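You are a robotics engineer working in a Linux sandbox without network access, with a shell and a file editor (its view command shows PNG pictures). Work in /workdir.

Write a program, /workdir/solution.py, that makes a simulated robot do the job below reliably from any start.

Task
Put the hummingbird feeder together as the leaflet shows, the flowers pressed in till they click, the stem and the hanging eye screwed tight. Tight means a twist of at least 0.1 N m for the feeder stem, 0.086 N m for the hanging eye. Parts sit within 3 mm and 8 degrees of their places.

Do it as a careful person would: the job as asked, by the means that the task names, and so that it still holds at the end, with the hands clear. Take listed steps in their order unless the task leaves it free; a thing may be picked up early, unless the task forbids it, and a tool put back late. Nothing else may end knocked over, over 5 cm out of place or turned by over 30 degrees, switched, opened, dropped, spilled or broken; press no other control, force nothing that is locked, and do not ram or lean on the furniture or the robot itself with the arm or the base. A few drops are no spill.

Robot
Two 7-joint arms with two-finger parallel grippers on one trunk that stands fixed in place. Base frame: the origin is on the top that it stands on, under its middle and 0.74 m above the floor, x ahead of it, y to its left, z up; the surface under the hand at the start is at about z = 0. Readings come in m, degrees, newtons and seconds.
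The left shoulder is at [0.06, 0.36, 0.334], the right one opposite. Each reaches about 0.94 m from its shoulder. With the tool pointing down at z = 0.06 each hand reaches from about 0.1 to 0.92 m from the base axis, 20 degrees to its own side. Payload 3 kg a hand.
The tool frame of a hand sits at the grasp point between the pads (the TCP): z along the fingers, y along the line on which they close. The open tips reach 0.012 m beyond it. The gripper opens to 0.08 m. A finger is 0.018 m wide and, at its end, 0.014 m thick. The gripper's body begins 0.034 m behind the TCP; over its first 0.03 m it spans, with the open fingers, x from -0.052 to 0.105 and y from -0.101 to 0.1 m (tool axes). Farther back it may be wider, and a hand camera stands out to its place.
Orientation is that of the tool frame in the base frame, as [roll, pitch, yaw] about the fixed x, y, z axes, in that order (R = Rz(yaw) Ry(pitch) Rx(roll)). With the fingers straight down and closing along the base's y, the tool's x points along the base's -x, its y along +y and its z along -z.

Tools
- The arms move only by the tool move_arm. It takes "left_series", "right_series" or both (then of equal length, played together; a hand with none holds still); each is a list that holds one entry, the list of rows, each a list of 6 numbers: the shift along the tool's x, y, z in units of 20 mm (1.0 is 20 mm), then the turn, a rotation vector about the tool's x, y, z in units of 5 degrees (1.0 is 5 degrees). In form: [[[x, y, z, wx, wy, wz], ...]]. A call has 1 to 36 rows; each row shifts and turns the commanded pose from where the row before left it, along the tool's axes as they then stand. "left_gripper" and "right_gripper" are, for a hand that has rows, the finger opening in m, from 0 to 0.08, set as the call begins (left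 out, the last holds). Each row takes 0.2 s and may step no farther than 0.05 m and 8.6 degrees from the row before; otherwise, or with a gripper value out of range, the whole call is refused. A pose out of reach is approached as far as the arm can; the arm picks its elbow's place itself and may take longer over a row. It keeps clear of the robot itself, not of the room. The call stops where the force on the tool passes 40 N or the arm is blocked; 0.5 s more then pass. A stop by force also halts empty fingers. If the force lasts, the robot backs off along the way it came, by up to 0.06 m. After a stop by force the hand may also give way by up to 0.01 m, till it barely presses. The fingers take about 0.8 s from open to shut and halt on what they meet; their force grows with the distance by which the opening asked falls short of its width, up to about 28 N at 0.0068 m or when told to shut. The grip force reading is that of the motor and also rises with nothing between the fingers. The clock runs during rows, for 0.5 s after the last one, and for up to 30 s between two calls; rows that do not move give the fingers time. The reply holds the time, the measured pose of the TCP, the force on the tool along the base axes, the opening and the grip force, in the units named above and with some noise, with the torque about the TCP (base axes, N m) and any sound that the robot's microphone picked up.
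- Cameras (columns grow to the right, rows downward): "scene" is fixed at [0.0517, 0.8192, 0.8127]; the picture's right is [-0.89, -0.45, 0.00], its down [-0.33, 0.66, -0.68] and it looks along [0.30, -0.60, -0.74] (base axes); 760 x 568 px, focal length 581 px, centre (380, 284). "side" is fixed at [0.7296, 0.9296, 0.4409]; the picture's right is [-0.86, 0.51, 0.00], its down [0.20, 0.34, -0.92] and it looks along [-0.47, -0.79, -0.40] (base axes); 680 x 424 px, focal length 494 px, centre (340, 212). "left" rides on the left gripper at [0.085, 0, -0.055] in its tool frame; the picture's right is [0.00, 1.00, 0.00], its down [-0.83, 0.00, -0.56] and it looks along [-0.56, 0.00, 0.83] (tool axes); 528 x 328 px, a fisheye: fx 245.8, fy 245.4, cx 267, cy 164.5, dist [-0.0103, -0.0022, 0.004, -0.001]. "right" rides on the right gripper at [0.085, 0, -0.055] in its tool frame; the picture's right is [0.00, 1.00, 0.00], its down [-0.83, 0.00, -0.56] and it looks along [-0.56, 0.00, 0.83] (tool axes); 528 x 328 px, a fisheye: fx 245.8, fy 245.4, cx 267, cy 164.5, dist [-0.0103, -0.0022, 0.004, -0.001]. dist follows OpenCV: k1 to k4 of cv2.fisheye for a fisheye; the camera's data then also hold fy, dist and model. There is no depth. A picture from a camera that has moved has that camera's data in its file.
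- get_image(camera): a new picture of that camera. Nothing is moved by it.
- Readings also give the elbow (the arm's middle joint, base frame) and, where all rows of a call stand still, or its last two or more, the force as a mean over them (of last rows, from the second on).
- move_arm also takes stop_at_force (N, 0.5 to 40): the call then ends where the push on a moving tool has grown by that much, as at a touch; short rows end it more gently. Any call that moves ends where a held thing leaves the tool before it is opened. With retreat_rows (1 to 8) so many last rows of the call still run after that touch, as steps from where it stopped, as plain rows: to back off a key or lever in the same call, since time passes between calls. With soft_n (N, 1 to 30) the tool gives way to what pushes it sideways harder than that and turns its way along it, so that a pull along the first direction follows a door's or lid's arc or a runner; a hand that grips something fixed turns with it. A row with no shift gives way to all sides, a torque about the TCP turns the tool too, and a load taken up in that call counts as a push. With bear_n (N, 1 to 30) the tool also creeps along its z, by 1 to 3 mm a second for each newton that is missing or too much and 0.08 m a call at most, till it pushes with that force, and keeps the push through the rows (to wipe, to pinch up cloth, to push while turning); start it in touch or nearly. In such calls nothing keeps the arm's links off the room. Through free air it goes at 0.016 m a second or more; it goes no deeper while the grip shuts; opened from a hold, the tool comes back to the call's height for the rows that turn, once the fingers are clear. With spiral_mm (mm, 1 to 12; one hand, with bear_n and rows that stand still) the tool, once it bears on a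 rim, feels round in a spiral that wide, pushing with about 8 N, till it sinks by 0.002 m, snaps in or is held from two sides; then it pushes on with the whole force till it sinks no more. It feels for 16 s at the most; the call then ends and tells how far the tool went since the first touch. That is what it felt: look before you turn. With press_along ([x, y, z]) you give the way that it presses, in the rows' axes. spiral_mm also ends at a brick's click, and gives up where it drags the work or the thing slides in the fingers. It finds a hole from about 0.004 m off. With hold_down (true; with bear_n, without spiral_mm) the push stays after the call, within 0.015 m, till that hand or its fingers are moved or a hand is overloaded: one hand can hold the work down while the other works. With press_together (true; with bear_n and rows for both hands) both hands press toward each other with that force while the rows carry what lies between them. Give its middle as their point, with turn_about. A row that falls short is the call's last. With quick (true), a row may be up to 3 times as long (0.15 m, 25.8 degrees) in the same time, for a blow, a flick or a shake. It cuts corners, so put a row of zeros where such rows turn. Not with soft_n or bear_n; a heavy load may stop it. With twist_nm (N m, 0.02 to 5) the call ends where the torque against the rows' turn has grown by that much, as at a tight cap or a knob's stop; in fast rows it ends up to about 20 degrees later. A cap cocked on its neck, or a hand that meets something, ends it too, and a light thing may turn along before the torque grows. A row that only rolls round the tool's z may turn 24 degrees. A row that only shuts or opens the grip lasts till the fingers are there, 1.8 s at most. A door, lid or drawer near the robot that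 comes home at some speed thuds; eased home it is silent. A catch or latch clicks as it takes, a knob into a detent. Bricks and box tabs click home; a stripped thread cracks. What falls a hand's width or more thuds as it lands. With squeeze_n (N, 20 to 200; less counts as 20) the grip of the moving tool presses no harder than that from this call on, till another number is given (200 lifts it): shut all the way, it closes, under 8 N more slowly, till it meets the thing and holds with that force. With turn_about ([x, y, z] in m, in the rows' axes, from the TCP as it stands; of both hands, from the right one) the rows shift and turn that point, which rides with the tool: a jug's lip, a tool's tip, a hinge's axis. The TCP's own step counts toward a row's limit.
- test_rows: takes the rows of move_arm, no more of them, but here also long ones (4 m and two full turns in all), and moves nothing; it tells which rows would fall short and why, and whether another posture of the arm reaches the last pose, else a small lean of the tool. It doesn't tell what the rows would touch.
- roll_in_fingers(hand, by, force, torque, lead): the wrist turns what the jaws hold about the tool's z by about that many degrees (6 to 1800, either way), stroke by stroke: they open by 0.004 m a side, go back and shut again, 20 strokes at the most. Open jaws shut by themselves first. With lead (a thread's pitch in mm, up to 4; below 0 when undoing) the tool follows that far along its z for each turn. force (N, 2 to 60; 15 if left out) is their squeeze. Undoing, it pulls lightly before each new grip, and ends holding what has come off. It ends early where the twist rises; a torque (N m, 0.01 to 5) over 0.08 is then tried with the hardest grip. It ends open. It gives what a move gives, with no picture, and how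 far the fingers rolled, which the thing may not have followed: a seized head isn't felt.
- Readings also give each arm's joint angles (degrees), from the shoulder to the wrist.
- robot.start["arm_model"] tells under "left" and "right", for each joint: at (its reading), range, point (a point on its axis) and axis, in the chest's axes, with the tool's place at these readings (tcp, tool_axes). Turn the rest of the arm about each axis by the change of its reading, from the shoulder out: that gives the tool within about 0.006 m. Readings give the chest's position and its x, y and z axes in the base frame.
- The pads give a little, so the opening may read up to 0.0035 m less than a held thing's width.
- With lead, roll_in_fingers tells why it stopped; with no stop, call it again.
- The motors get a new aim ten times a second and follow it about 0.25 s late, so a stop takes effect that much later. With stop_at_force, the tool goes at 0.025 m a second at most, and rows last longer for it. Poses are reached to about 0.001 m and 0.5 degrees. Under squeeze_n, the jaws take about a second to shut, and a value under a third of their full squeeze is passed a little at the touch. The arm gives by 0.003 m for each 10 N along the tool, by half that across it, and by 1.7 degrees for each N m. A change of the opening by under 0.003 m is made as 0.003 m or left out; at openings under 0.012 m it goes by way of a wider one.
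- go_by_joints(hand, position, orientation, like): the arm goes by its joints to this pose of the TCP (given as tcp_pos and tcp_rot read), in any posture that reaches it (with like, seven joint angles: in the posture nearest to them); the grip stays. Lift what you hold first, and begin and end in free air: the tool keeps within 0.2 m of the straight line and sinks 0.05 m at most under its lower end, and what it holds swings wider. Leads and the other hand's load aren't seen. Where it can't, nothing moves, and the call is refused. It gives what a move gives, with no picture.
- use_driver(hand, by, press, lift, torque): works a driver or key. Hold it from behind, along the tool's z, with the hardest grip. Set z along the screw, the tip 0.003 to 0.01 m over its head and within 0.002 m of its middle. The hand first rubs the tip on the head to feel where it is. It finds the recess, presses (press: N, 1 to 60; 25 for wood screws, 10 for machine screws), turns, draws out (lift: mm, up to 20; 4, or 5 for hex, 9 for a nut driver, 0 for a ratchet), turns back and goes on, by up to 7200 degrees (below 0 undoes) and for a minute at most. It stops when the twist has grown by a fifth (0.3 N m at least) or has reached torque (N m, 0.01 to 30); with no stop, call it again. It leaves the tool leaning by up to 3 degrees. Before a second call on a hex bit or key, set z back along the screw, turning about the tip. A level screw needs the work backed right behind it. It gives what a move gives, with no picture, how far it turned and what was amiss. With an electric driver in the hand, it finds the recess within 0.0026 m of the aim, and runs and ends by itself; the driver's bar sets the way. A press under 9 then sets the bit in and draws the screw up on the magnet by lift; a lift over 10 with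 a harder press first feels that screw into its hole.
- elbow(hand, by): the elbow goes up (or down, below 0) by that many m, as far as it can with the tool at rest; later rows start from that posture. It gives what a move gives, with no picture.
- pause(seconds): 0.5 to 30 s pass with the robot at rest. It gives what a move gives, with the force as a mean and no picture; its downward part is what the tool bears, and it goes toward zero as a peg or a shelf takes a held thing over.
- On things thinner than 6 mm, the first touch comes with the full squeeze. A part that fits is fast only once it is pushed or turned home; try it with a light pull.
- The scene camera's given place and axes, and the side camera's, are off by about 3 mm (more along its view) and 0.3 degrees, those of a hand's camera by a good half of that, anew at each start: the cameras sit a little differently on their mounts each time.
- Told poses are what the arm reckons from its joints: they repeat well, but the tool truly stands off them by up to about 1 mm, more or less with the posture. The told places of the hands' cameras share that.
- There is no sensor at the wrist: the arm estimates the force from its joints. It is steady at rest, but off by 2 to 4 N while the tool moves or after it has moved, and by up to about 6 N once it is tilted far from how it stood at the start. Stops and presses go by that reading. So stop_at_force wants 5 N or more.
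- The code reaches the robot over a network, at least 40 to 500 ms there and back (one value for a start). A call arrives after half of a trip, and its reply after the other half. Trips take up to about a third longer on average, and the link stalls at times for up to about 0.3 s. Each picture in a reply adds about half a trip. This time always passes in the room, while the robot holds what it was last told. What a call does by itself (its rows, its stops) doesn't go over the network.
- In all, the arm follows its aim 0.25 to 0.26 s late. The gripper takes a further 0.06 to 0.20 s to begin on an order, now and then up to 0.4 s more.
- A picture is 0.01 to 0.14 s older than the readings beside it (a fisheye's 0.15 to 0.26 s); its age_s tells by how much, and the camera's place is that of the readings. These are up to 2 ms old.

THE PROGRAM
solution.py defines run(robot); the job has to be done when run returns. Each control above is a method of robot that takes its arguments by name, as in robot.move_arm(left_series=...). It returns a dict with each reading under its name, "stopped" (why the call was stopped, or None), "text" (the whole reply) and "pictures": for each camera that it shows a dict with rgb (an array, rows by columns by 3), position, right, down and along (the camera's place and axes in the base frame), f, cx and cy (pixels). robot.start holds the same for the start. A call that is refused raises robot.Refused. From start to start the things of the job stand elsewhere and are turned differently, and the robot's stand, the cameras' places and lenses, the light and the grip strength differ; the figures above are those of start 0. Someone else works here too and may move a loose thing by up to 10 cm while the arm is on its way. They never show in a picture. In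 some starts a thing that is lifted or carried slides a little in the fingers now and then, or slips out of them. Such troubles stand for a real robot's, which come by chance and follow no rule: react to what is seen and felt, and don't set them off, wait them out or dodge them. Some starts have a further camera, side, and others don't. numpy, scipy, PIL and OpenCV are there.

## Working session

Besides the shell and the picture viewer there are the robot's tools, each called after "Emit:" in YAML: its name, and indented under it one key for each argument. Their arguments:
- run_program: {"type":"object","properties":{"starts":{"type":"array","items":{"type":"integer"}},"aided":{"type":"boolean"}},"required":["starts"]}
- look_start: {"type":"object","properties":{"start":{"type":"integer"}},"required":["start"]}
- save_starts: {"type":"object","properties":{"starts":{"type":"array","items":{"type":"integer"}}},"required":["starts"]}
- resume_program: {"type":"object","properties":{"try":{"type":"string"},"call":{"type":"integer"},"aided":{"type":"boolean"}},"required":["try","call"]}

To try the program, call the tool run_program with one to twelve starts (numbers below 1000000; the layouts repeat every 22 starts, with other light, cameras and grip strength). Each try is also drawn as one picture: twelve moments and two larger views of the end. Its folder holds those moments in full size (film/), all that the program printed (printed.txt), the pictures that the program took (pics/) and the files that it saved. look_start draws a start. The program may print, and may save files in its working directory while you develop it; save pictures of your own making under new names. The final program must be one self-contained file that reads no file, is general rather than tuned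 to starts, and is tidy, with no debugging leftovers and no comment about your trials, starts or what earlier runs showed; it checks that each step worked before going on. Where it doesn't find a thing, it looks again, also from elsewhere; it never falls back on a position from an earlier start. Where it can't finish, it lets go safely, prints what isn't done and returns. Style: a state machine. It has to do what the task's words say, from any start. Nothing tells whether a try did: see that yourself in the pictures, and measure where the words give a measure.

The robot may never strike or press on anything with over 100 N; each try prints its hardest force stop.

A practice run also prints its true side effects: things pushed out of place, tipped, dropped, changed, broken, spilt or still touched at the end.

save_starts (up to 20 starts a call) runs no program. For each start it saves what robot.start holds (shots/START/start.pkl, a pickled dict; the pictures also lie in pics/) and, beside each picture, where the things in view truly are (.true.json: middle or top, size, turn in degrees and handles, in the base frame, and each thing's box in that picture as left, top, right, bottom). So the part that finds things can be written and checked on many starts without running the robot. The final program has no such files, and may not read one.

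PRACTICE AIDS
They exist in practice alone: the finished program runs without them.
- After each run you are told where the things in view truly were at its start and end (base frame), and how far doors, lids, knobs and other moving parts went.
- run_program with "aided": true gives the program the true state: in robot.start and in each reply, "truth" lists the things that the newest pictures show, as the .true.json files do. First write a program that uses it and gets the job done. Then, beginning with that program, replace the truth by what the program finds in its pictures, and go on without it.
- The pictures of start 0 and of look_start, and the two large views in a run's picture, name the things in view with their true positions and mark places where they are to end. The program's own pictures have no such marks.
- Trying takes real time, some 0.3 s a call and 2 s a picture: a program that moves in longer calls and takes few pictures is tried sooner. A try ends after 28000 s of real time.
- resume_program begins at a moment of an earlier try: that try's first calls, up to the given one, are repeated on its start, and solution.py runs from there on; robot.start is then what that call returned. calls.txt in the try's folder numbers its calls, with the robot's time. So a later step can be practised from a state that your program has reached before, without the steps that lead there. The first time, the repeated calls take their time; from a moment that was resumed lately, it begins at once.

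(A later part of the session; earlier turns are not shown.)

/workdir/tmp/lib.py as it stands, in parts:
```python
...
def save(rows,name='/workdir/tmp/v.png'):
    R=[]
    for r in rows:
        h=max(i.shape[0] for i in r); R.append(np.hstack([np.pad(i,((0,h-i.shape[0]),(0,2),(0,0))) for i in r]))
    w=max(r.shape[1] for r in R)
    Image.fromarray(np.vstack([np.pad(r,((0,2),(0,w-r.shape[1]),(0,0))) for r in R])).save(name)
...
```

```bash
cd /workdir; ls; wc -l src/*.py solution.py; diff solution.py tmp/final_after_044.py && echo same
```

```text
__pycache__
pics
runs
shots
solution.py
src
start0
tmp
   130 src/a_head.py
   105 src/b_kin.py
   212 src/c_shapes.py
   269 src/d_vision.py
   166 src/e_room.py
   157 src/f_plan.py
   155 src/g_parts.py
   294 src/h_find.py
   258 src/i_world.py
   109 src/k_arms.py
   149 src/m_rig.py
   394 src/n_choose.py
   692 src/p_job.py
  3090 solution.py
  6180 total
same
```

Emit:
run_program:
  starts: [418,419,420,421,422,423,424,425,426,427,428,429]

```text
start 418: the program ran to its end; ended at 1581 s after 1129 calls; force stops 0; side effects: none; picture: runs/047_start418/film.png
truly, at the start (base frame, m): feeder basin middle [0.214, 0.117, 0.032], turned -170.0 degrees; feeder cover middle [0.22, 0.371, 0.011], turned -176.0 degrees; perch middle [0.338, -0.113, 0.026], turned -90.0 degrees; perch middle [0.484, -0.134, 0.009], turned -71.0 degrees; perch middle [0.408, -0.378, 0.009], turned -153.0 degrees; perch middle [0.342, -0.37, 0.014], turned 53.0 degrees; rain guard middle [0.411, 0.348, 0.024], turned -76.0 degrees; bead middle [0.464, 0.543, 0.009], turned 73.0 degrees; ant moat middle [0.287, 0.542, 0.015], turned -139.0 degrees; feeding flower middle [0.447, 0.06, 0.012], turned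 130.0 degrees; feeding flower middle [0.176, -0.184, 0.012], turned 155.0 degrees; feeding flower middle [0.169, -0.317, 0.012], turned -168.0 degrees; feeding flower middle [0.424, -0.007, 0.012], turned -10.0 degrees; feeder stem middle [0.408, -0.168, 0.081], turned -90.0 degrees; hanging eye middle [0.567, 0.463, 0.012], turned 135.0 degrees; leaflet middle [0.631, 0.031, 0.133], turned -91.0 degrees
truly, at the end (base frame, m): feeder basin middle [0.218, 0.115, 0.032], turned -171.0 degrees; feeder cover middle [0.219, 0.115, 0.045], turned -171.0 degrees; perch middle [0.236, 0.013, 0.028], turned -81.0 degrees; perch middle [0.201, 0.218, 0.028], turned 99.0 degrees; perch middle [0.116, 0.098, 0.028], turned -171.0 degrees; perch middle [0.32, 0.133, 0.028], turned 9.0 degrees; rain guard middle [0.219, 0.115, 0.126], turned -104.0 degrees; bead middle [0.218, 0.115, 0.159], turned -9.0 degrees; ant moat middle [0.218, 0.115, 0.183], turned 132.0 degrees; feeding flower middle [0.271, 0.123, 0.044], turned 140.0 degrees; feeding flower middle [0.166, 0.106, 0.044], turned -161.0 degrees; feeding flower middle [0.21, 0.167, 0.044], turned -130.0 degrees; feeding flower middle [0.227, 0.062, 0.044], turned -50.0 degrees; feeder stem middle [0.218, 0.115, 0.131], turned 147.0 degrees; hanging eye middle [0.218, 0.115, 0.218], turned -136.0 degrees

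start 419: the program ran to its end; ended at 1677 s after 1014 calls; force stops 0; side effects: none; picture: runs/047_start419/film.png
truly, at the start (base frame, m): feeder basin middle [0.219, 0.169, 0.032], turned 160.0 degrees; feeder cover middle [0.262, 0.422, 0.011], turned -103.0 degrees; perch middle [0.136, -0.143, 0.009], turned 68.0 degrees; perch middle [0.415, 0.073, 0.009], turned -25.0 degrees; perch middle [0.529, -0.064, 0.009], turned -34.0 degrees; perch middle [0.474, -0.225, 0.009], turned -43.0 degrees; rain guard middle [0.46, 0.408, 0.024], turned -94.0 degrees; bead middle [0.63, 0.6, 0.009], turned -91.0 degrees; ant moat middle [0.261, 0.612, 0.015], turned 23.0 degrees; feeding flower middle [0.477, 0.18, 0.012], turned 70.0 degrees; feeding flower middle [0.332, 0.002, 0.012], turned 172.0 degrees; feeding flower middle [0.167, -0.036, 0.012], turned -15.0 degrees; feeding flower middle [0.188, -0.291, 0.012], turned -136.0 degrees; feeder stem middle [0.408, -0.118, 0.081], turned -90.0 degrees; hanging eye middle [0.452, 0.529, 0.012], turned -127.0 degrees; leaflet middle [0.667, 0.103, 0.133], turned -93.0 degrees
truly, at the end (base frame, m): feeder basin middle [0.252, 0.139, 0.032], turned 160.0 degrees; feeder cover middle [0.252, 0.139, 0.045], turned -20.0 degrees; perch middle [0.35, 0.103, 0.028], turned -20.0 degrees; perch middle [0.217, 0.042, 0.028], turned -110.0 degrees; perch middle [0.155, 0.174, 0.028], turned 160.0 degrees; perch middle [0.288, 0.236, 0.028], turned 70.0 degrees; rain guard middle [0.253, 0.139, 0.126], turned -146.0 degrees; bead middle [0.252, 0.139, 0.159], turned -79.0 degrees; ant moat middle [0.252, 0.139, 0.183], turned -72.0 degrees; feeding flower middle [0.234, 0.089, 0.044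], turned 42.0 degrees; feeding flower middle [0.203, 0.157, 0.044], turned 166.0 degrees; feeding flower middle [0.302, 0.121, 0.044], turned -11.0 degrees; feeding flower middle [0.271, 0.189, 0.044], turned -140.0 degrees; feeder stem middle [0.252, 0.139, 0.131], turned 23.0 degrees; hanging eye middle [0.252, 0.139, 0.218], turned -154.0 degrees

start 420: the program ran to its end; ended at 1470 s after 965 calls; force stops 1, the hardest at 40 N; side effects: none; picture: runs/047_start420/film.png
truly, at the start (base frame, m): feeder basin middle [0.347, 0.003, 0.032], turned -99.0 degrees; feeder cover middle [0.131, 0.155, 0.011], turned -86.0 degrees; perch middle [0.338, -0.213, 0.026], turned -90.0 degrees; perch middle [0.335, -0.499, 0.009], turned -25.0 degrees; perch middle [0.506, -0.23, 0.009], turned 101.0 degrees; perch middle [0.511, -0.135, 0.009], turned -99.0 degrees; rain guard middle [0.363, 0.229, 0.024], turned -61.0 degrees; bead middle [0.343, 0.372, 0.009], turned -159.0 degrees; ant moat middle [0.363, 0.49, 0.015], turned -167.0 degrees; feeding flower middle [0.192, -0.121, 0.012], turned 140.0 degrees; feeding flower middle [0.477, -0.321, 0.012], turned 42.0 degrees; feeding flower middle [0.235, -0.476, 0.012], turned 117.0 degrees; feeding flower middle [0.171, -0.212, 0.012], turned -86.0 degrees; feeder stem middle [0.408, -0.268, 0.081], turned -90.0 degrees; hanging eye middle [0.478, 0.404, 0.012], turned 70.0 degrees; leaflet middle [0.682, 0.052, 0.133], turned -90.0 degrees
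truly, at the end (base frame, m): feeder basin middle [0.361, 0.0, 0.032], turned -99.0 degrees; feeder cover middle [0.362, -0.001, 0.045], turned -99.0 degrees; perch middle [0.259, 0.016, 0.028], turned 171.0 degrees; perch middle [0.464, -0.016, 0.028], turned -9.0 degrees; perch middle [0.377, 0.102, 0.028], turned 81.0 degrees; perch middle [0.345, -0.103, 0.028], turned -99.0 degrees; rain guard middle [0.361, -0.001, 0.126], turned -93.0 degrees; bead middle [0.361, 0.0, 0.159], turned 131.0 degrees; ant moat middle [0.361, 0.0, 0.183], turned -119.0 degrees; feeding flower middle [0.414, -0.009, 0.044], turned 139.0 degrees; feeding flower middle [0.37, 0.052, 0.044], turned 72.0 degrees; feeding flower middle [0.353, -0.053, 0.044], turned -169.0 degrees; feeding flower middle [0.309, 0.008, 0.044], turned -119.0 degrees; feeder stem middle [0.361, 0.0, 0.131], turned 21.0 degrees; hanging eye middle [0.361, 0.0, 0.218], turned -176.0 degrees

start 421: the program ran to its end; ended at 1510 s after 989 calls; force stops 0; side effects: none; picture: runs/047_start421/film.png
truly, at the start (base frame, m): feeder basin middle [0.329, 0.118, 0.032], turned 5.0 degrees; feeder cover middle [0.312, 0.381, 0.011], turned -158.0 degrees; perch middle [0.498, 0.114, 0.009], turned 7.0 degrees; perch middle [0.316, -0.401, 0.009], turned -80.0 degrees; perch middle [0.118, -0.16, 0.009], turned -86.0 degrees; perch middle [0.402, -0.345, 0.014], turned 152.0 degrees; rain guard middle [0.557, 0.44, 0.024], turned -86.0 degrees; bead middle [0.303, 0.633, 0.009], turned -153.0 degrees; ant moat middle [0.409, 0.634, 0.015], turned 91.0 degrees; feeding flower middle [0.466, -0.039, 0.014], turned 21.0 degrees; feeding flower middle [0.342, -0.325, 0.012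], turned -81.0 degrees; feeding flower middle [0.472, -0.109, 0.012], turned 159.0 degrees; feeding flower middle [0.232, -0.256, 0.012], turned -46.0 degrees; feeder stem middle [0.425, -0.115, 0.081], turned -91.0 degrees; hanging eye middle [0.505, 0.563, 0.012], turned -30.0 degrees; leaflet middle [0.674, 0.11, 0.133], turned -90.0 degrees
truly, at the end (base frame, m): feeder basin middle [0.34, 0.131, 0.032], turned 5.0 degrees; feeder cover middle [0.341, 0.131, 0.045], turned -175.0 degrees; perch middle [0.35, 0.028, 0.028], turned -86.0 degrees; perch middle [0.33, 0.234, 0.028], turned 95.0 degrees; perch middle [0.443, 0.141, 0.028], turned 5.0 degrees; perch middle [0.237, 0.121, 0.028], turned -175.0 degrees; rain guard middle [0.34, 0.131, 0.126], turned -160.0 degrees; bead middle [0.34, 0.131, 0.159], turned 124.0 degrees; ant moat middle [0.34, 0.131, 0.183], turned 13.0 degrees; feeding flower middle [0.336, 0.184, 0.044], turned 145.0 degrees; feeding flower middle [0.288, 0.126, 0.044], turned -83.0 degrees; feeding flower middle [0.393, 0.136, 0.044], turned -105.0 degrees; feeding flower middle [0.346, 0.079, 0.044], turned -94.0 degrees; feeder stem middle [0.34, 0.131, 0.131], turned -6.0 degrees; hanging eye middle [0.34, 0.131, 0.218], turned -161.0 degrees

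start 422: the program ran to its end; ended at 1388 s after 986 calls; force stops 0; side effects: none; picture: runs/047_start422/film.png
truly, at the start (base frame, m): feeder basin middle [0.34, 0.201, 0.032], turned -91.0 degrees; feeder cover middle [0.114, 0.521, 0.011], turned -167.0 degrees; perch middle [0.515, -0.002, 0.009], turned 67.0 degrees; perch middle [0.376, -0.283, 0.009], turned 108.0 degrees; perch middle [0.542, -0.219, 0.009], turned -48.0 degrees; perch middle [0.192, -0.082, 0.009], turned 88.0 degrees; rain guard middle [0.404, 0.436, 0.024], turned -15.0 degrees; bead middle [0.176, 0.648, 0.009], turned -60.0 degrees; ant moat middle [0.35, 0.674, 0.015], turned 59.0 degrees; feeding flower middle [0.195, -0.19, 0.012], turned -155.0 degrees; feeding flower middle [0.296, 0.054, 0.012], turned -153.0 degrees; feeding flower middle [0.413, 0.057, 0.012], turned -141.0 degrees; feeding flower middle [0.483, -0.111, 0.012], turned -125.0 degrees; feeder stem middle [0.408, -0.068, 0.081], turned -90.0 degrees; hanging eye middle [0.484, 0.571, 0.012], turned -27.0 degrees; leaflet middle [0.675, 0.182, 0.133], turned -92.0 degrees
truly, at the end (base frame, m): feeder basin middle [0.347, 0.214, 0.032], turned -91.0 degrees; feeder cover middle [0.347, 0.214, 0.045], turned 89.0 degrees; perch middle [0.346, 0.11, 0.028], turned -91.0 degrees; perch middle [0.348, 0.318, 0.028], turned 89.0 degrees; perch middle [0.243, 0.215, 0.028], turned 179.0 degrees; perch middle [0.45, 0.213, 0.028], turned -1.0 degrees; rain guard middle [0.347, 0.214, 0.126], turned -69.0 degrees; bead middle [0.347, 0.213, 0.159], turned -146.0 degrees; ant moat middle [0.347, 0.214, 0.183], turned -32.0 degrees; feeding flower middle [0.348, 0.267, 0.044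], turned -43.0 degrees; feeding flower middle [0.346, 0.161, 0.044], turned -179.0 degrees; feeding flower middle [0.4, 0.214, 0.044], turned 171.0 degrees; feeding flower middle [0.294, 0.215, 0.044], turned 110.0 degrees; feeder stem middle [0.347, 0.214, 0.131], turned 28.0 degrees; hanging eye middle [0.347, 0.214, 0.218], turned -159.0 degrees; short herb box middle [0.407, -0.887, 0.086], turned -90.0 degrees

start 423: the program ran to its end; ended at 1456 s after 1030 calls; force stops 0; side effects: none; picture: runs/047_start423/film.png
truly, at the start (base frame, m): feeder basin middle [0.354, 0.107, 0.032], turned -174.0 degrees; feeder cover middle [0.292, 0.314, 0.011], turned 91.0 degrees; perch middle [0.338, -0.113, 0.026], turned -90.0 degrees; perch middle [0.501, -0.105, 0.009], turned -59.0 degrees; perch middle [0.417, -0.056, 0.021], turned -42.0 degrees; perch middle [0.24, -0.367, 0.009], turned -29.0 degrees; rain guard middle [0.486, 0.324, 0.024], turned -95.0 degrees; bead middle [0.513, 0.18, 0.009], turned -173.0 degrees; ant moat middle [0.533, 0.511, 0.015], turned 17.0 degrees; feeding flower middle [0.199, -0.212, 0.012], turned 119.0 degrees; feeding flower middle [0.316, -0.385, 0.012], turned 34.0 degrees; feeding flower middle [0.484, -0.203, 0.012], turned -74.0 degrees; feeding flower middle [0.217, -0.045, 0.012], turned 38.0 degrees; feeder stem middle [0.408, -0.168, 0.081], turned -90.0 degrees; hanging eye middle [0.218, 0.427, 0.012], turned -153.0 degrees; leaflet middle [0.66, 0.017, 0.133], turned -87.0 degrees
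truly, at the end (base frame, m): feeder basin middle [0.358, 0.107, 0.032], turned -174.0 degrees; feeder cover middle [0.358, 0.107, 0.045], turned 97.0 degrees; perch middle [0.37, 0.004, 0.028], turned -84.0 degrees; perch middle [0.255, 0.096, 0.028], turned -174.0 degrees; perch middle [0.461, 0.118, 0.028], turned 6.0 degrees; perch middle [0.347, 0.21, 0.028], turned 96.0 degrees; rain guard middle [0.358, 0.107, 0.126], turned -175.0 degrees; bead middle [0.358, 0.107, 0.159], turned -93.0 degrees; ant moat middle [0.358, 0.107, 0.183], turned 23.0 degrees; feeding flower middle [0.306, 0.101, 0.044], turned -163.0 degrees; feeding flower middle [0.352, 0.159, 0.044], turned 146.0 degrees; feeding flower middle [0.411, 0.113, 0.044], turned -64.0 degrees; feeding flower middle [0.365, 0.054, 0.044], turned 66.0 degrees; feeder stem middle [0.358, 0.107, 0.131], turned -18.0 degrees; hanging eye middle [0.358, 0.107, 0.218], turned -161.0 degrees

start 424: the program ran to its end; ended at 1790 s after 1097 calls; force stops 0; side effects: none; picture: runs/047_start424/film.png
truly, at the start (base frame, m): feeder basin middle [0.292, 0.135, 0.032], turned 106.0 degrees; feeder cover middle [0.475, 0.651, 0.011], turned 29.0 degrees; perch middle [0.491, 0.127, 0.009], turned 127.0 degrees; perch middle [0.528, -0.176, 0.009], turned -3.0 degrees; perch middle [0.097, -0.208, 0.009], turned 57.0 degrees; perch middle [0.369, -0.29, 0.025], turned 78.0 degrees; rain guard middle [0.385, 0.403, 0.024], turned -69.0 degrees; bead middle [0.689, 0.419, 0.009], turned 174.0 degrees; ant moat middle [0.21, 0.561, 0.015], turned 123.0 degrees; feeding flower middle [0.177, -0.191, 0.012], turned 57.0 degrees; feeding flower middle [0.212, -0.076, 0.012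], turned 99.0 degrees; feeding flower middle [0.166, -0.074, 0.012], turned 86.0 degrees; feeding flower middle [0.217, -0.117, 0.012], turned -42.0 degrees; feeder stem middle [0.408, -0.118, 0.081], turned -90.0 degrees; hanging eye middle [0.493, 0.274, 0.012], turned 70.0 degrees; drying block middle [0.335, -0.155, 0.013], turned -90.0 degrees
truly, at the end (base frame, m): feeder basin middle [0.305, 0.151, 0.032], turned 106.0 degrees; feeder cover middle [0.304, 0.151, 0.045], turned -75.0 degrees; perch middle [0.404, 0.179, 0.028], turned 16.0 degrees; perch middle [0.333, 0.051, 0.028], turned -74.0 degrees; perch middle [0.205, 0.122, 0.028], turned -164.0 degrees; perch middle [0.276, 0.25, 0.028], turned 106.0 degrees; rain guard middle [0.304, 0.15, 0.126], turned -102.0 degrees; ant moat middle [0.304, 0.151, 0.183], turned 26.0 degrees; feeding flower middle [0.291, 0.202, 0.044], turned 75.0 degrees; feeding flower middle [0.356, 0.165, 0.044], turned -114.0 degrees; feeding flower middle [0.318, 0.1, 0.044], turned 95.0 degrees; feeding flower middle [0.253, 0.137, 0.044], turned -95.0 degrees; feeder stem middle [0.305, 0.151, 0.131], turned 41.0 degrees; hanging eye middle [0.305, 0.151, 0.218], turned -172.0 degrees

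start 425: the program ran to its end; ended at 1503 s after 979 calls; force stops 0; side effects: none; picture: runs/047_start425/film.png
truly, at the start (base frame, m): feeder basin middle [0.325, 0.15, 0.032], turned -90.0 degrees; feeder cover middle [0.293, 0.368, 0.011], turned 82.0 degrees; perch middle [0.153, 0.049, 0.009], turned 74.0 degrees; perch middle [0.489, 0.123, 0.009], turned -132.0 degrees; perch middle [0.205, -0.298, 0.009], turned 11.0 degrees; perch middle [0.153, -0.094, 0.009], turned 162.0 degrees; rain guard middle [0.479, 0.4, 0.024], turned -97.0 degrees; bead middle [0.547, 0.528, 0.009], turned 137.0 degrees; ant moat middle [0.232, 0.591, 0.015], turned 17.0 degrees; feeding flower middle [0.174, 0.117, 0.012], turned -95.0 degrees; feeding flower middle [0.302, -0.143, 0.03], turned -87.0 degrees; feeding flower middle [0.436, -0.014, 0.012], turned -8.0 degrees; feeding flower middle [0.192, -0.201, 0.012], turned 3.0 degrees; feeder stem middle [0.445, -0.136, 0.081], turned -87.0 degrees; hanging eye middle [0.364, 0.53, 0.012], turned 175.0 degrees; leaflet middle [0.674, 0.11, 0.133], turned -90.0 degrees
truly, at the end (base frame, m): feeder basin middle [0.334, 0.163, 0.032], turned -92.0 degrees; feeder cover middle [0.334, 0.163, 0.045], turned 89.0 degrees; perch middle [0.437, 0.16, 0.028], turned -2.0 degrees; perch middle [0.331, 0.059, 0.028], turned -92.0 degrees; perch middle [0.337, 0.267, 0.028], turned 88.0 degrees; perch middle [0.23, 0.166, 0.028], turned 178.0 degrees; rain guard middle [0.334, 0.163, 0.126], turned -173.0 degrees; bead middle [0.334, 0.163, 0.159], turned 14.0 degrees; ant moat middle [0.334, 0.163, 0.183], turned -103.0 degrees; feeding flower middle [0.333, 0.11, 0.044], turned 157.0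 degrees; feeding flower middle [0.335, 0.216, 0.044], turned -19.0 degrees; feeding flower middle [0.387, 0.162, 0.044], turned 29.0 degrees; feeding flower middle [0.281, 0.164, 0.044], turned 46.0 degrees; feeder stem middle [0.334, 0.163, 0.131], turned 31.0 degrees; hanging eye middle [0.334, 0.163, 0.218], turned -169.0 degrees

start 426: the program ran to its end; ended at 1509 s after 1051 calls; force stops 0; side effects: none; picture: runs/047_start426/film.png
truly, at the start (base frame, m): feeder basin middle [0.289, -0.047, 0.032], turned -94.0 degrees; feeder cover middle [0.119, 0.193, 0.011], turned 142.0 degrees; perch middle [0.09, -0.148, 0.009], turned 160.0 degrees; perch middle [0.477, -0.02, 0.009], turned 20.0 degrees; perch middle [0.023, -0.139, 0.009], turned 58.0 degrees; perch middle [0.503, -0.378, 0.009], turned -43.0 degrees; rain guard middle [0.371, 0.175, 0.024], turned -51.0 degrees; bead middle [0.337, 0.41, 0.009], turned 106.0 degrees; ant moat middle [0.245, 0.425, 0.015], turned -8.0 degrees; feeding flower middle [0.121, -0.065, 0.012], turned -126.0 degrees; feeding flower middle [0.397, -0.238, 0.014], turned -100.0 degrees; feeding flower middle [0.312, -0.191, 0.012], turned -179.0 degrees; feeding flower middle [0.311, -0.516, 0.012], turned 162.0 degrees; feeder stem middle [0.358, -0.318, 0.081], turned -90.0 degrees; hanging eye middle [0.418, 0.321, 0.012], turned -92.0 degrees; drying block middle [0.285, -0.355, 0.013], turned -90.0 degrees
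truly, at the end (base frame, m): feeder basin middle [0.3, -0.043, 0.032], turned -94.0 degrees; feeder cover middle [0.301, -0.043, 0.045], turned 176.0 degrees; perch middle [0.197, -0.036, 0.028], turned 176.0 degrees; perch middle [0.404, -0.05, 0.028], turned -4.0 degrees; perch middle [0.307, 0.06, 0.028], turned 86.0 degrees; perch middle [0.294, -0.147, 0.028], turned -94.0 degrees; rain guard middle [0.3, -0.043, 0.126], turned -63.0 degrees; bead middle [0.3, -0.043, 0.159], turned 4.0 degrees; ant moat middle [0.3, -0.043, 0.183], turned 47.0 degrees; feeding flower middle [0.305, 0.01, 0.044], turned -124.0 degrees; feeding flower middle [0.354, -0.047, 0.044], turned 5.0 degrees; feeding flower middle [0.297, -0.096, 0.044], turned -25.0 degrees; feeding flower middle [0.248, -0.039, 0.044], turned -54.0 degrees; feeder stem middle [0.3, -0.043, 0.131], turned -59.0 degrees; hanging eye middle [0.3, -0.043, 0.218], turned 171.0 degrees; drying block middle [0.285, -0.355, 0.013], turned -90.0 degrees

start 427: the program ran to its end; ended at 1549 s after 1094 calls; force stops 0; side effects: none; picture: runs/047_start427/film.png
truly, at the start (base frame, m): feeder basin middle [0.327, 0.212, 0.032], turned -87.0 degrees; feeder cover middle [0.24, 0.486, 0.011], turned 105.0 degrees; perch middle [0.482, 0.029, 0.009], turned -41.0 degrees; perch middle [0.121, 0.161, 0.009], turned 128.0 degrees; perch middle [0.244, 0.068, 0.009], turned 1.0 degrees; perch middle [0.531, -0.16, 0.009], turned -127.0 degrees; rain guard middle [0.462, 0.437, 0.024], turned -90.0 degrees; bead middle [0.234, 0.631, 0.009], turned -13.0 degrees; ant moat middle [0.407, 0.572, 0.015], turned -153.0 degrees; feeding flower middle [0.179, -0.243, 0.012],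 turned -114.0 degrees; feeding flower middle [0.517, 0.105, 0.012], turned -86.0 degrees; feeding flower middle [0.22, -0.145, 0.012], turned -77.0 degrees; feeding flower middle [0.28, -0.266, 0.012], turned 19.0 degrees; feeder stem middle [0.408, -0.068, 0.081], turned -90.0 degrees; hanging eye middle [0.477, 0.263, 0.012], turned 133.0 degrees; leaflet middle [0.656, 0.172, 0.133], turned -89.0 degrees
truly, at the end (base frame, m): feeder basin middle [0.34, 0.23, 0.032], turned -87.0 degrees; feeder cover middle [0.34, 0.23, 0.045], turned 3.0 degrees; perch middle [0.236, 0.225, 0.028], turned -177.0 degrees; perch middle [0.345, 0.126, 0.028], turned -87.0 degrees; perch middle [0.443, 0.235, 0.028], turned 3.0 degrees; perch middle [0.335, 0.333, 0.028], turned 93.0 degrees; rain guard middle [0.34, 0.229, 0.126], turned -164.0 degrees; bead middle [0.34, 0.229, 0.159], turned -108.0 degrees; ant moat middle [0.34, 0.23, 0.183], turned 118.0 degrees; feeding flower middle [0.287, 0.227, 0.044], turned -147.0 degrees; feeding flower middle [0.393, 0.233, 0.044], turned -49.0 degrees; feeding flower middle [0.337, 0.283, 0.044], turned -97.0 degrees; feeding flower middle [0.343, 0.177, 0.044], turned 63.0 degrees; feeder stem middle [0.34, 0.23, 0.131], turned 24.0 degrees; hanging eye middle [0.34, 0.23, 0.218], turned -153.0 degrees; short herb box middle [0.407, -0.887, 0.086], turned -90.0 degrees

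start 428: the program ran to its end; ended at 1516 s after 1106 calls; force stops 0; side effects: none; picture: runs/047_start428/film.png
truly, at the start (base frame, m): feeder basin middle [0.256, -0.116, 0.032], turned 174.0 degrees; feeder cover middle [0.164, 0.112, 0.011], turned 93.0 degrees; perch middle [0.251, -0.555, 0.009], turned -168.0 degrees; perch middle [0.529, -0.189, 0.009], turned -46.0 degrees; perch middle [0.204, -0.637, 0.009], turned -169.0 degrees; perch middle [0.194, -0.465, 0.009], turned -138.0 degrees; rain guard middle [0.542, 0.146, 0.024], turned 90.0 degrees; bead middle [0.408, 0.236, 0.009], turned -109.0 degrees; ant moat middle [0.247, 0.384, 0.015], turned -131.0 degrees; feeding flower middle [0.52, -0.109, 0.012], turned 62.0 degrees; feeding flower middle [0.431, -0.101, 0.012], turned 51.0 degrees; feeding flower middle [0.194, -0.368, 0.012], turned 60.0 degrees; feeding flower middle [0.264, -0.266, 0.012], turned 76.0 degrees; feeder stem middle [0.446, -0.37, 0.081], turned -96.0 degrees; hanging eye middle [0.47, 0.002, 0.012], turned -123.0 degrees; leaflet middle [0.67, -0.246, 0.133], turned -90.0 degrees
truly, at the end (base frame, m): feeder basin middle [0.261, -0.126, 0.032], turned 174.0 degrees; feeder cover middle [0.261, -0.126, 0.045], turned 84.0 degrees; perch middle [0.364, -0.137, 0.028], turned -6.0 degrees; perch middle [0.158, -0.114, 0.028], turned 174.0 degrees; perch middle [0.272, -0.023, 0.028], turned 84.0 degrees; perch middle [0.25, -0.229, 0.028], turned -96.0 degrees; rain guard middle [0.261, -0.126, 0.126], turned 139.0 degrees; bead middle [0.261, -0.126, 0.159], turned -174.0 degrees; ant moat middle [0.261, -0.126, 0.183], turned -121.0 degrees; feeding flower middle [0.208,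 -0.12, 0.044], turned 3.0 degrees; feeding flower middle [0.313, -0.132, 0.044], turned 45.0 degrees; feeding flower middle [0.255, -0.179, 0.044], turned 74.0 degrees; feeding flower middle [0.266, -0.073, 0.044], turned 14.0 degrees; feeder stem middle [0.261, -0.126, 0.131], turned -61.0 degrees; hanging eye middle [0.261, -0.126, 0.218], turned 157.0 degrees; drying block middle [0.369, -0.399, 0.013], turned -96.0 degrees

start 429: the program ran to its end; ended at 1746 s after 1098 calls; force stops 0; side effects: none; picture: runs/047_start429/film.png
truly, at the start (base frame, m): feeder basin middle [0.258, -0.216, 0.032], turned 2.0 degrees; feeder cover middle [0.182, 0.037, 0.011], turned -46.0 degrees; perch middle [0.462, -0.216, 0.009], turned 56.0 degrees; perch middle [0.239, -0.503, 0.026], turned -42.0 degrees; perch middle [0.559, -0.49, 0.009], turned 47.0 degrees; perch middle [0.474, -0.422, 0.009], turned -125.0 degrees; rain guard middle [0.428, 0.072, 0.024], turned -83.0 degrees; bead middle [0.418, -0.089, 0.009], turned 71.0 degrees; ant moat middle [0.395, 0.318, 0.015], turned 160.0 degrees; feeding flower middle [0.344, -0.672, 0.012], turned 102.0 degrees; feeding flower middle [0.482, -0.326, 0.012], turned -137.0 degrees; feeding flower middle [0.173, -0.543, 0.012], turned 168.0 degrees; feeding flower middle [0.21, -0.592, 0.012], turned -83.0 degrees; feeder stem middle [0.408, -0.468, 0.081], turned -90.0 degrees; hanging eye middle [0.435, 0.24, 0.012], turned 50.0 degrees; drying block middle [0.335, -0.505, 0.013], turned -90.0 degrees
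truly, at the end (base frame, m): feeder basin middle [0.275, -0.161, 0.032], turned 2.0 degrees; feeder cover middle [0.275, -0.162, 0.045], turned -88.0 degrees; perch middle [0.271, -0.058, 0.028], turned 92.0 degrees; perch middle [0.171, -0.165, 0.028], turned -178.0 degrees; perch middle [0.279, -0.265, 0.028], turned -88.0 degrees; perch middle [0.379, -0.158, 0.028], turned 2.0 degrees; rain guard middle [0.275, -0.161, 0.126], turned -119.0 degrees; bead middle [0.274, -0.161, 0.159], turned 113.0 degrees; ant moat middle [0.275, -0.161, 0.183], turned 166.0 degrees; feeding flower middle [0.277, -0.215, 0.044], turned -178.0 degrees; feeding flower middle [0.328, -0.16, 0.044], turned -147.0 degrees; feeding flower middle [0.273, -0.109, 0.044], turned -78.0 degrees; feeding flower middle [0.222, -0.164, 0.044], turned -27.0 degrees; feeder stem middle [0.275, -0.161, 0.131], turned -60.0 degrees; hanging eye middle [0.275, -0.161, 0.218], turned 159.0 degrees; drying block middle [0.335, -0.505, 0.013], turned -90.0 degrees
```

```bash
cd /workdir; for d in runs/047_*; do echo "== $d"; cat $d/printed.txt | head -20; done; cat tmp/chk.py; ls runs/047_start424 runs/047_start424/film
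```

```text
== runs/047_start418
== runs/047_start419
== runs/047_start420
== runs/047_start421
== runs/047_start422
== runs/047_start423
== runs/047_start424
== runs/047_start425
== runs/047_start426
== runs/047_start427
== runs/047_start428
== runs/047_start429
import sys,re,glob
for d in sorted(glob.glob(f'/workdir/runs/{sys.argv[1]}_start*')):
    L=open(d+'/log.txt').read(); M=open(d+'/moves.txt').read()
    heard=re.findall(r"'heard': '([^']*)'",M); h={k:heard.count(k) for k in set(heard)}
    out=[d.split('/')[-1],h]
    T=[l for l in L.splitlines() if 'TRUE' in l]
    w=lambda a:(a+180)%360-180
    if T:
        for l in T:
            if 'engage' in l: out.append('off'+re.search(r'off (\[[^]]*\])',l)[1].replace('  ',' ')+' z'+l.split()[-1])
        es=[l for l in T if 'engage' in l]
        s0=float(re.search(r'stem-basin (\S+)',[l for l in es if 'eye-stem' not in l][-1])[1])
        sm=[float(re.search(r'stem-basin (\S+)',l)[1]) for l in T if 'eye-stem' not in l][-1]
        s1=float(re.search(r'stem-basin (\S+)',T[-1])[1]); out.append('stem over %.0f then %.0f'%(w(s0-sm),w(s0-s1)))
        if 'eye-stem' in T[-1]:
            e0=float(re.search(r'eye-stem (\S+)',es[-1])[1]); out.append('eye over %.0f'%w(e0-float(re.search(r'eye-stem (\S+)',T[-1])[1])))
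    out.append('extra screws %d'%L.count('TIGHTEN -> SCREW')); out.append('tests %d'%L.count(' TEST '))
    hops=[int(b)-int(a) for a,b in re.findall(r'\[(\d+) \d+s\] ALIGN -> INSERT.*\n(?:.*  fit.*\n)*\[(\d+) \d+s\] INSERT',L)]; out.append('insert calls %s'%[x for x in hops if x>2])
    print(*out)
runs/047_start424:
calls.txt
film
film.png
pics
printed.txt
solution.py

runs/047_start424/film:
00_0s.png
01_54s.png
02_101s.png
03_164s.png
04_261s.png
05_398s.png
06_644s.png
07_799s.png
08_984s.png
09_1212s.png
10_1493s.png
11_1790s.png
```

View /workdir/runs/047_start424/film.png

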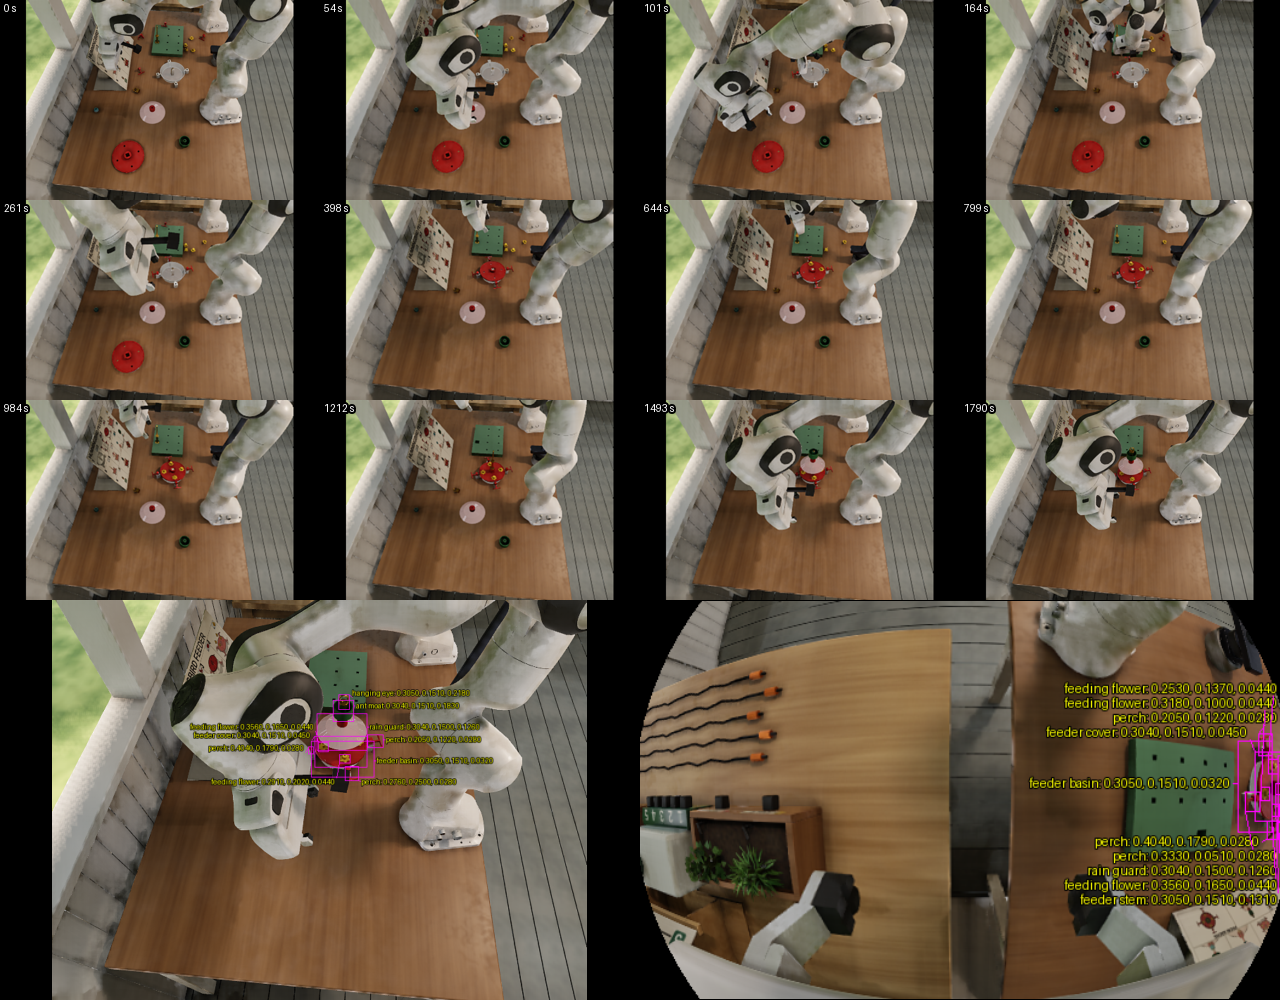

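```bash
cd /workdir; ls runs/047_start424/pics | tail -12; python - <<'E'
import glob
from PIL import Image
f=sorted(glob.glob('runs/047_start424/pics/*.png'), key=lambda s:int(s.split('/')[-1].split('_')[0]))
f=[x for x in f if 'left' in x or 'right' in x][-6:]
print(f)
W=Image.new('RGB',(528*3,328*2))
for i,x in enumerate(f): W.paste(Image.open(x).convert('RGB'),(528*(i%3),328*(i//3)))
W.save('tmp/v.png')
E
```

```text
983_right.json
983_right.png
987_left.json
987_left.png
988_right.json
988_right.png
991_left.json
991_left.png
992_right.json
992_right.png
999_left.json
999_left.png
['runs/047_start424/pics/1141_right.png', 'runs/047_start424/pics/1150_right.png', 'runs/047_start424/pics/1153_right.png', 'runs/047_start424/pics/1158_left.png', 'runs/047_start424/pics/1161_left.png', 'runs/047_start424/pics/1164_left.png']
```

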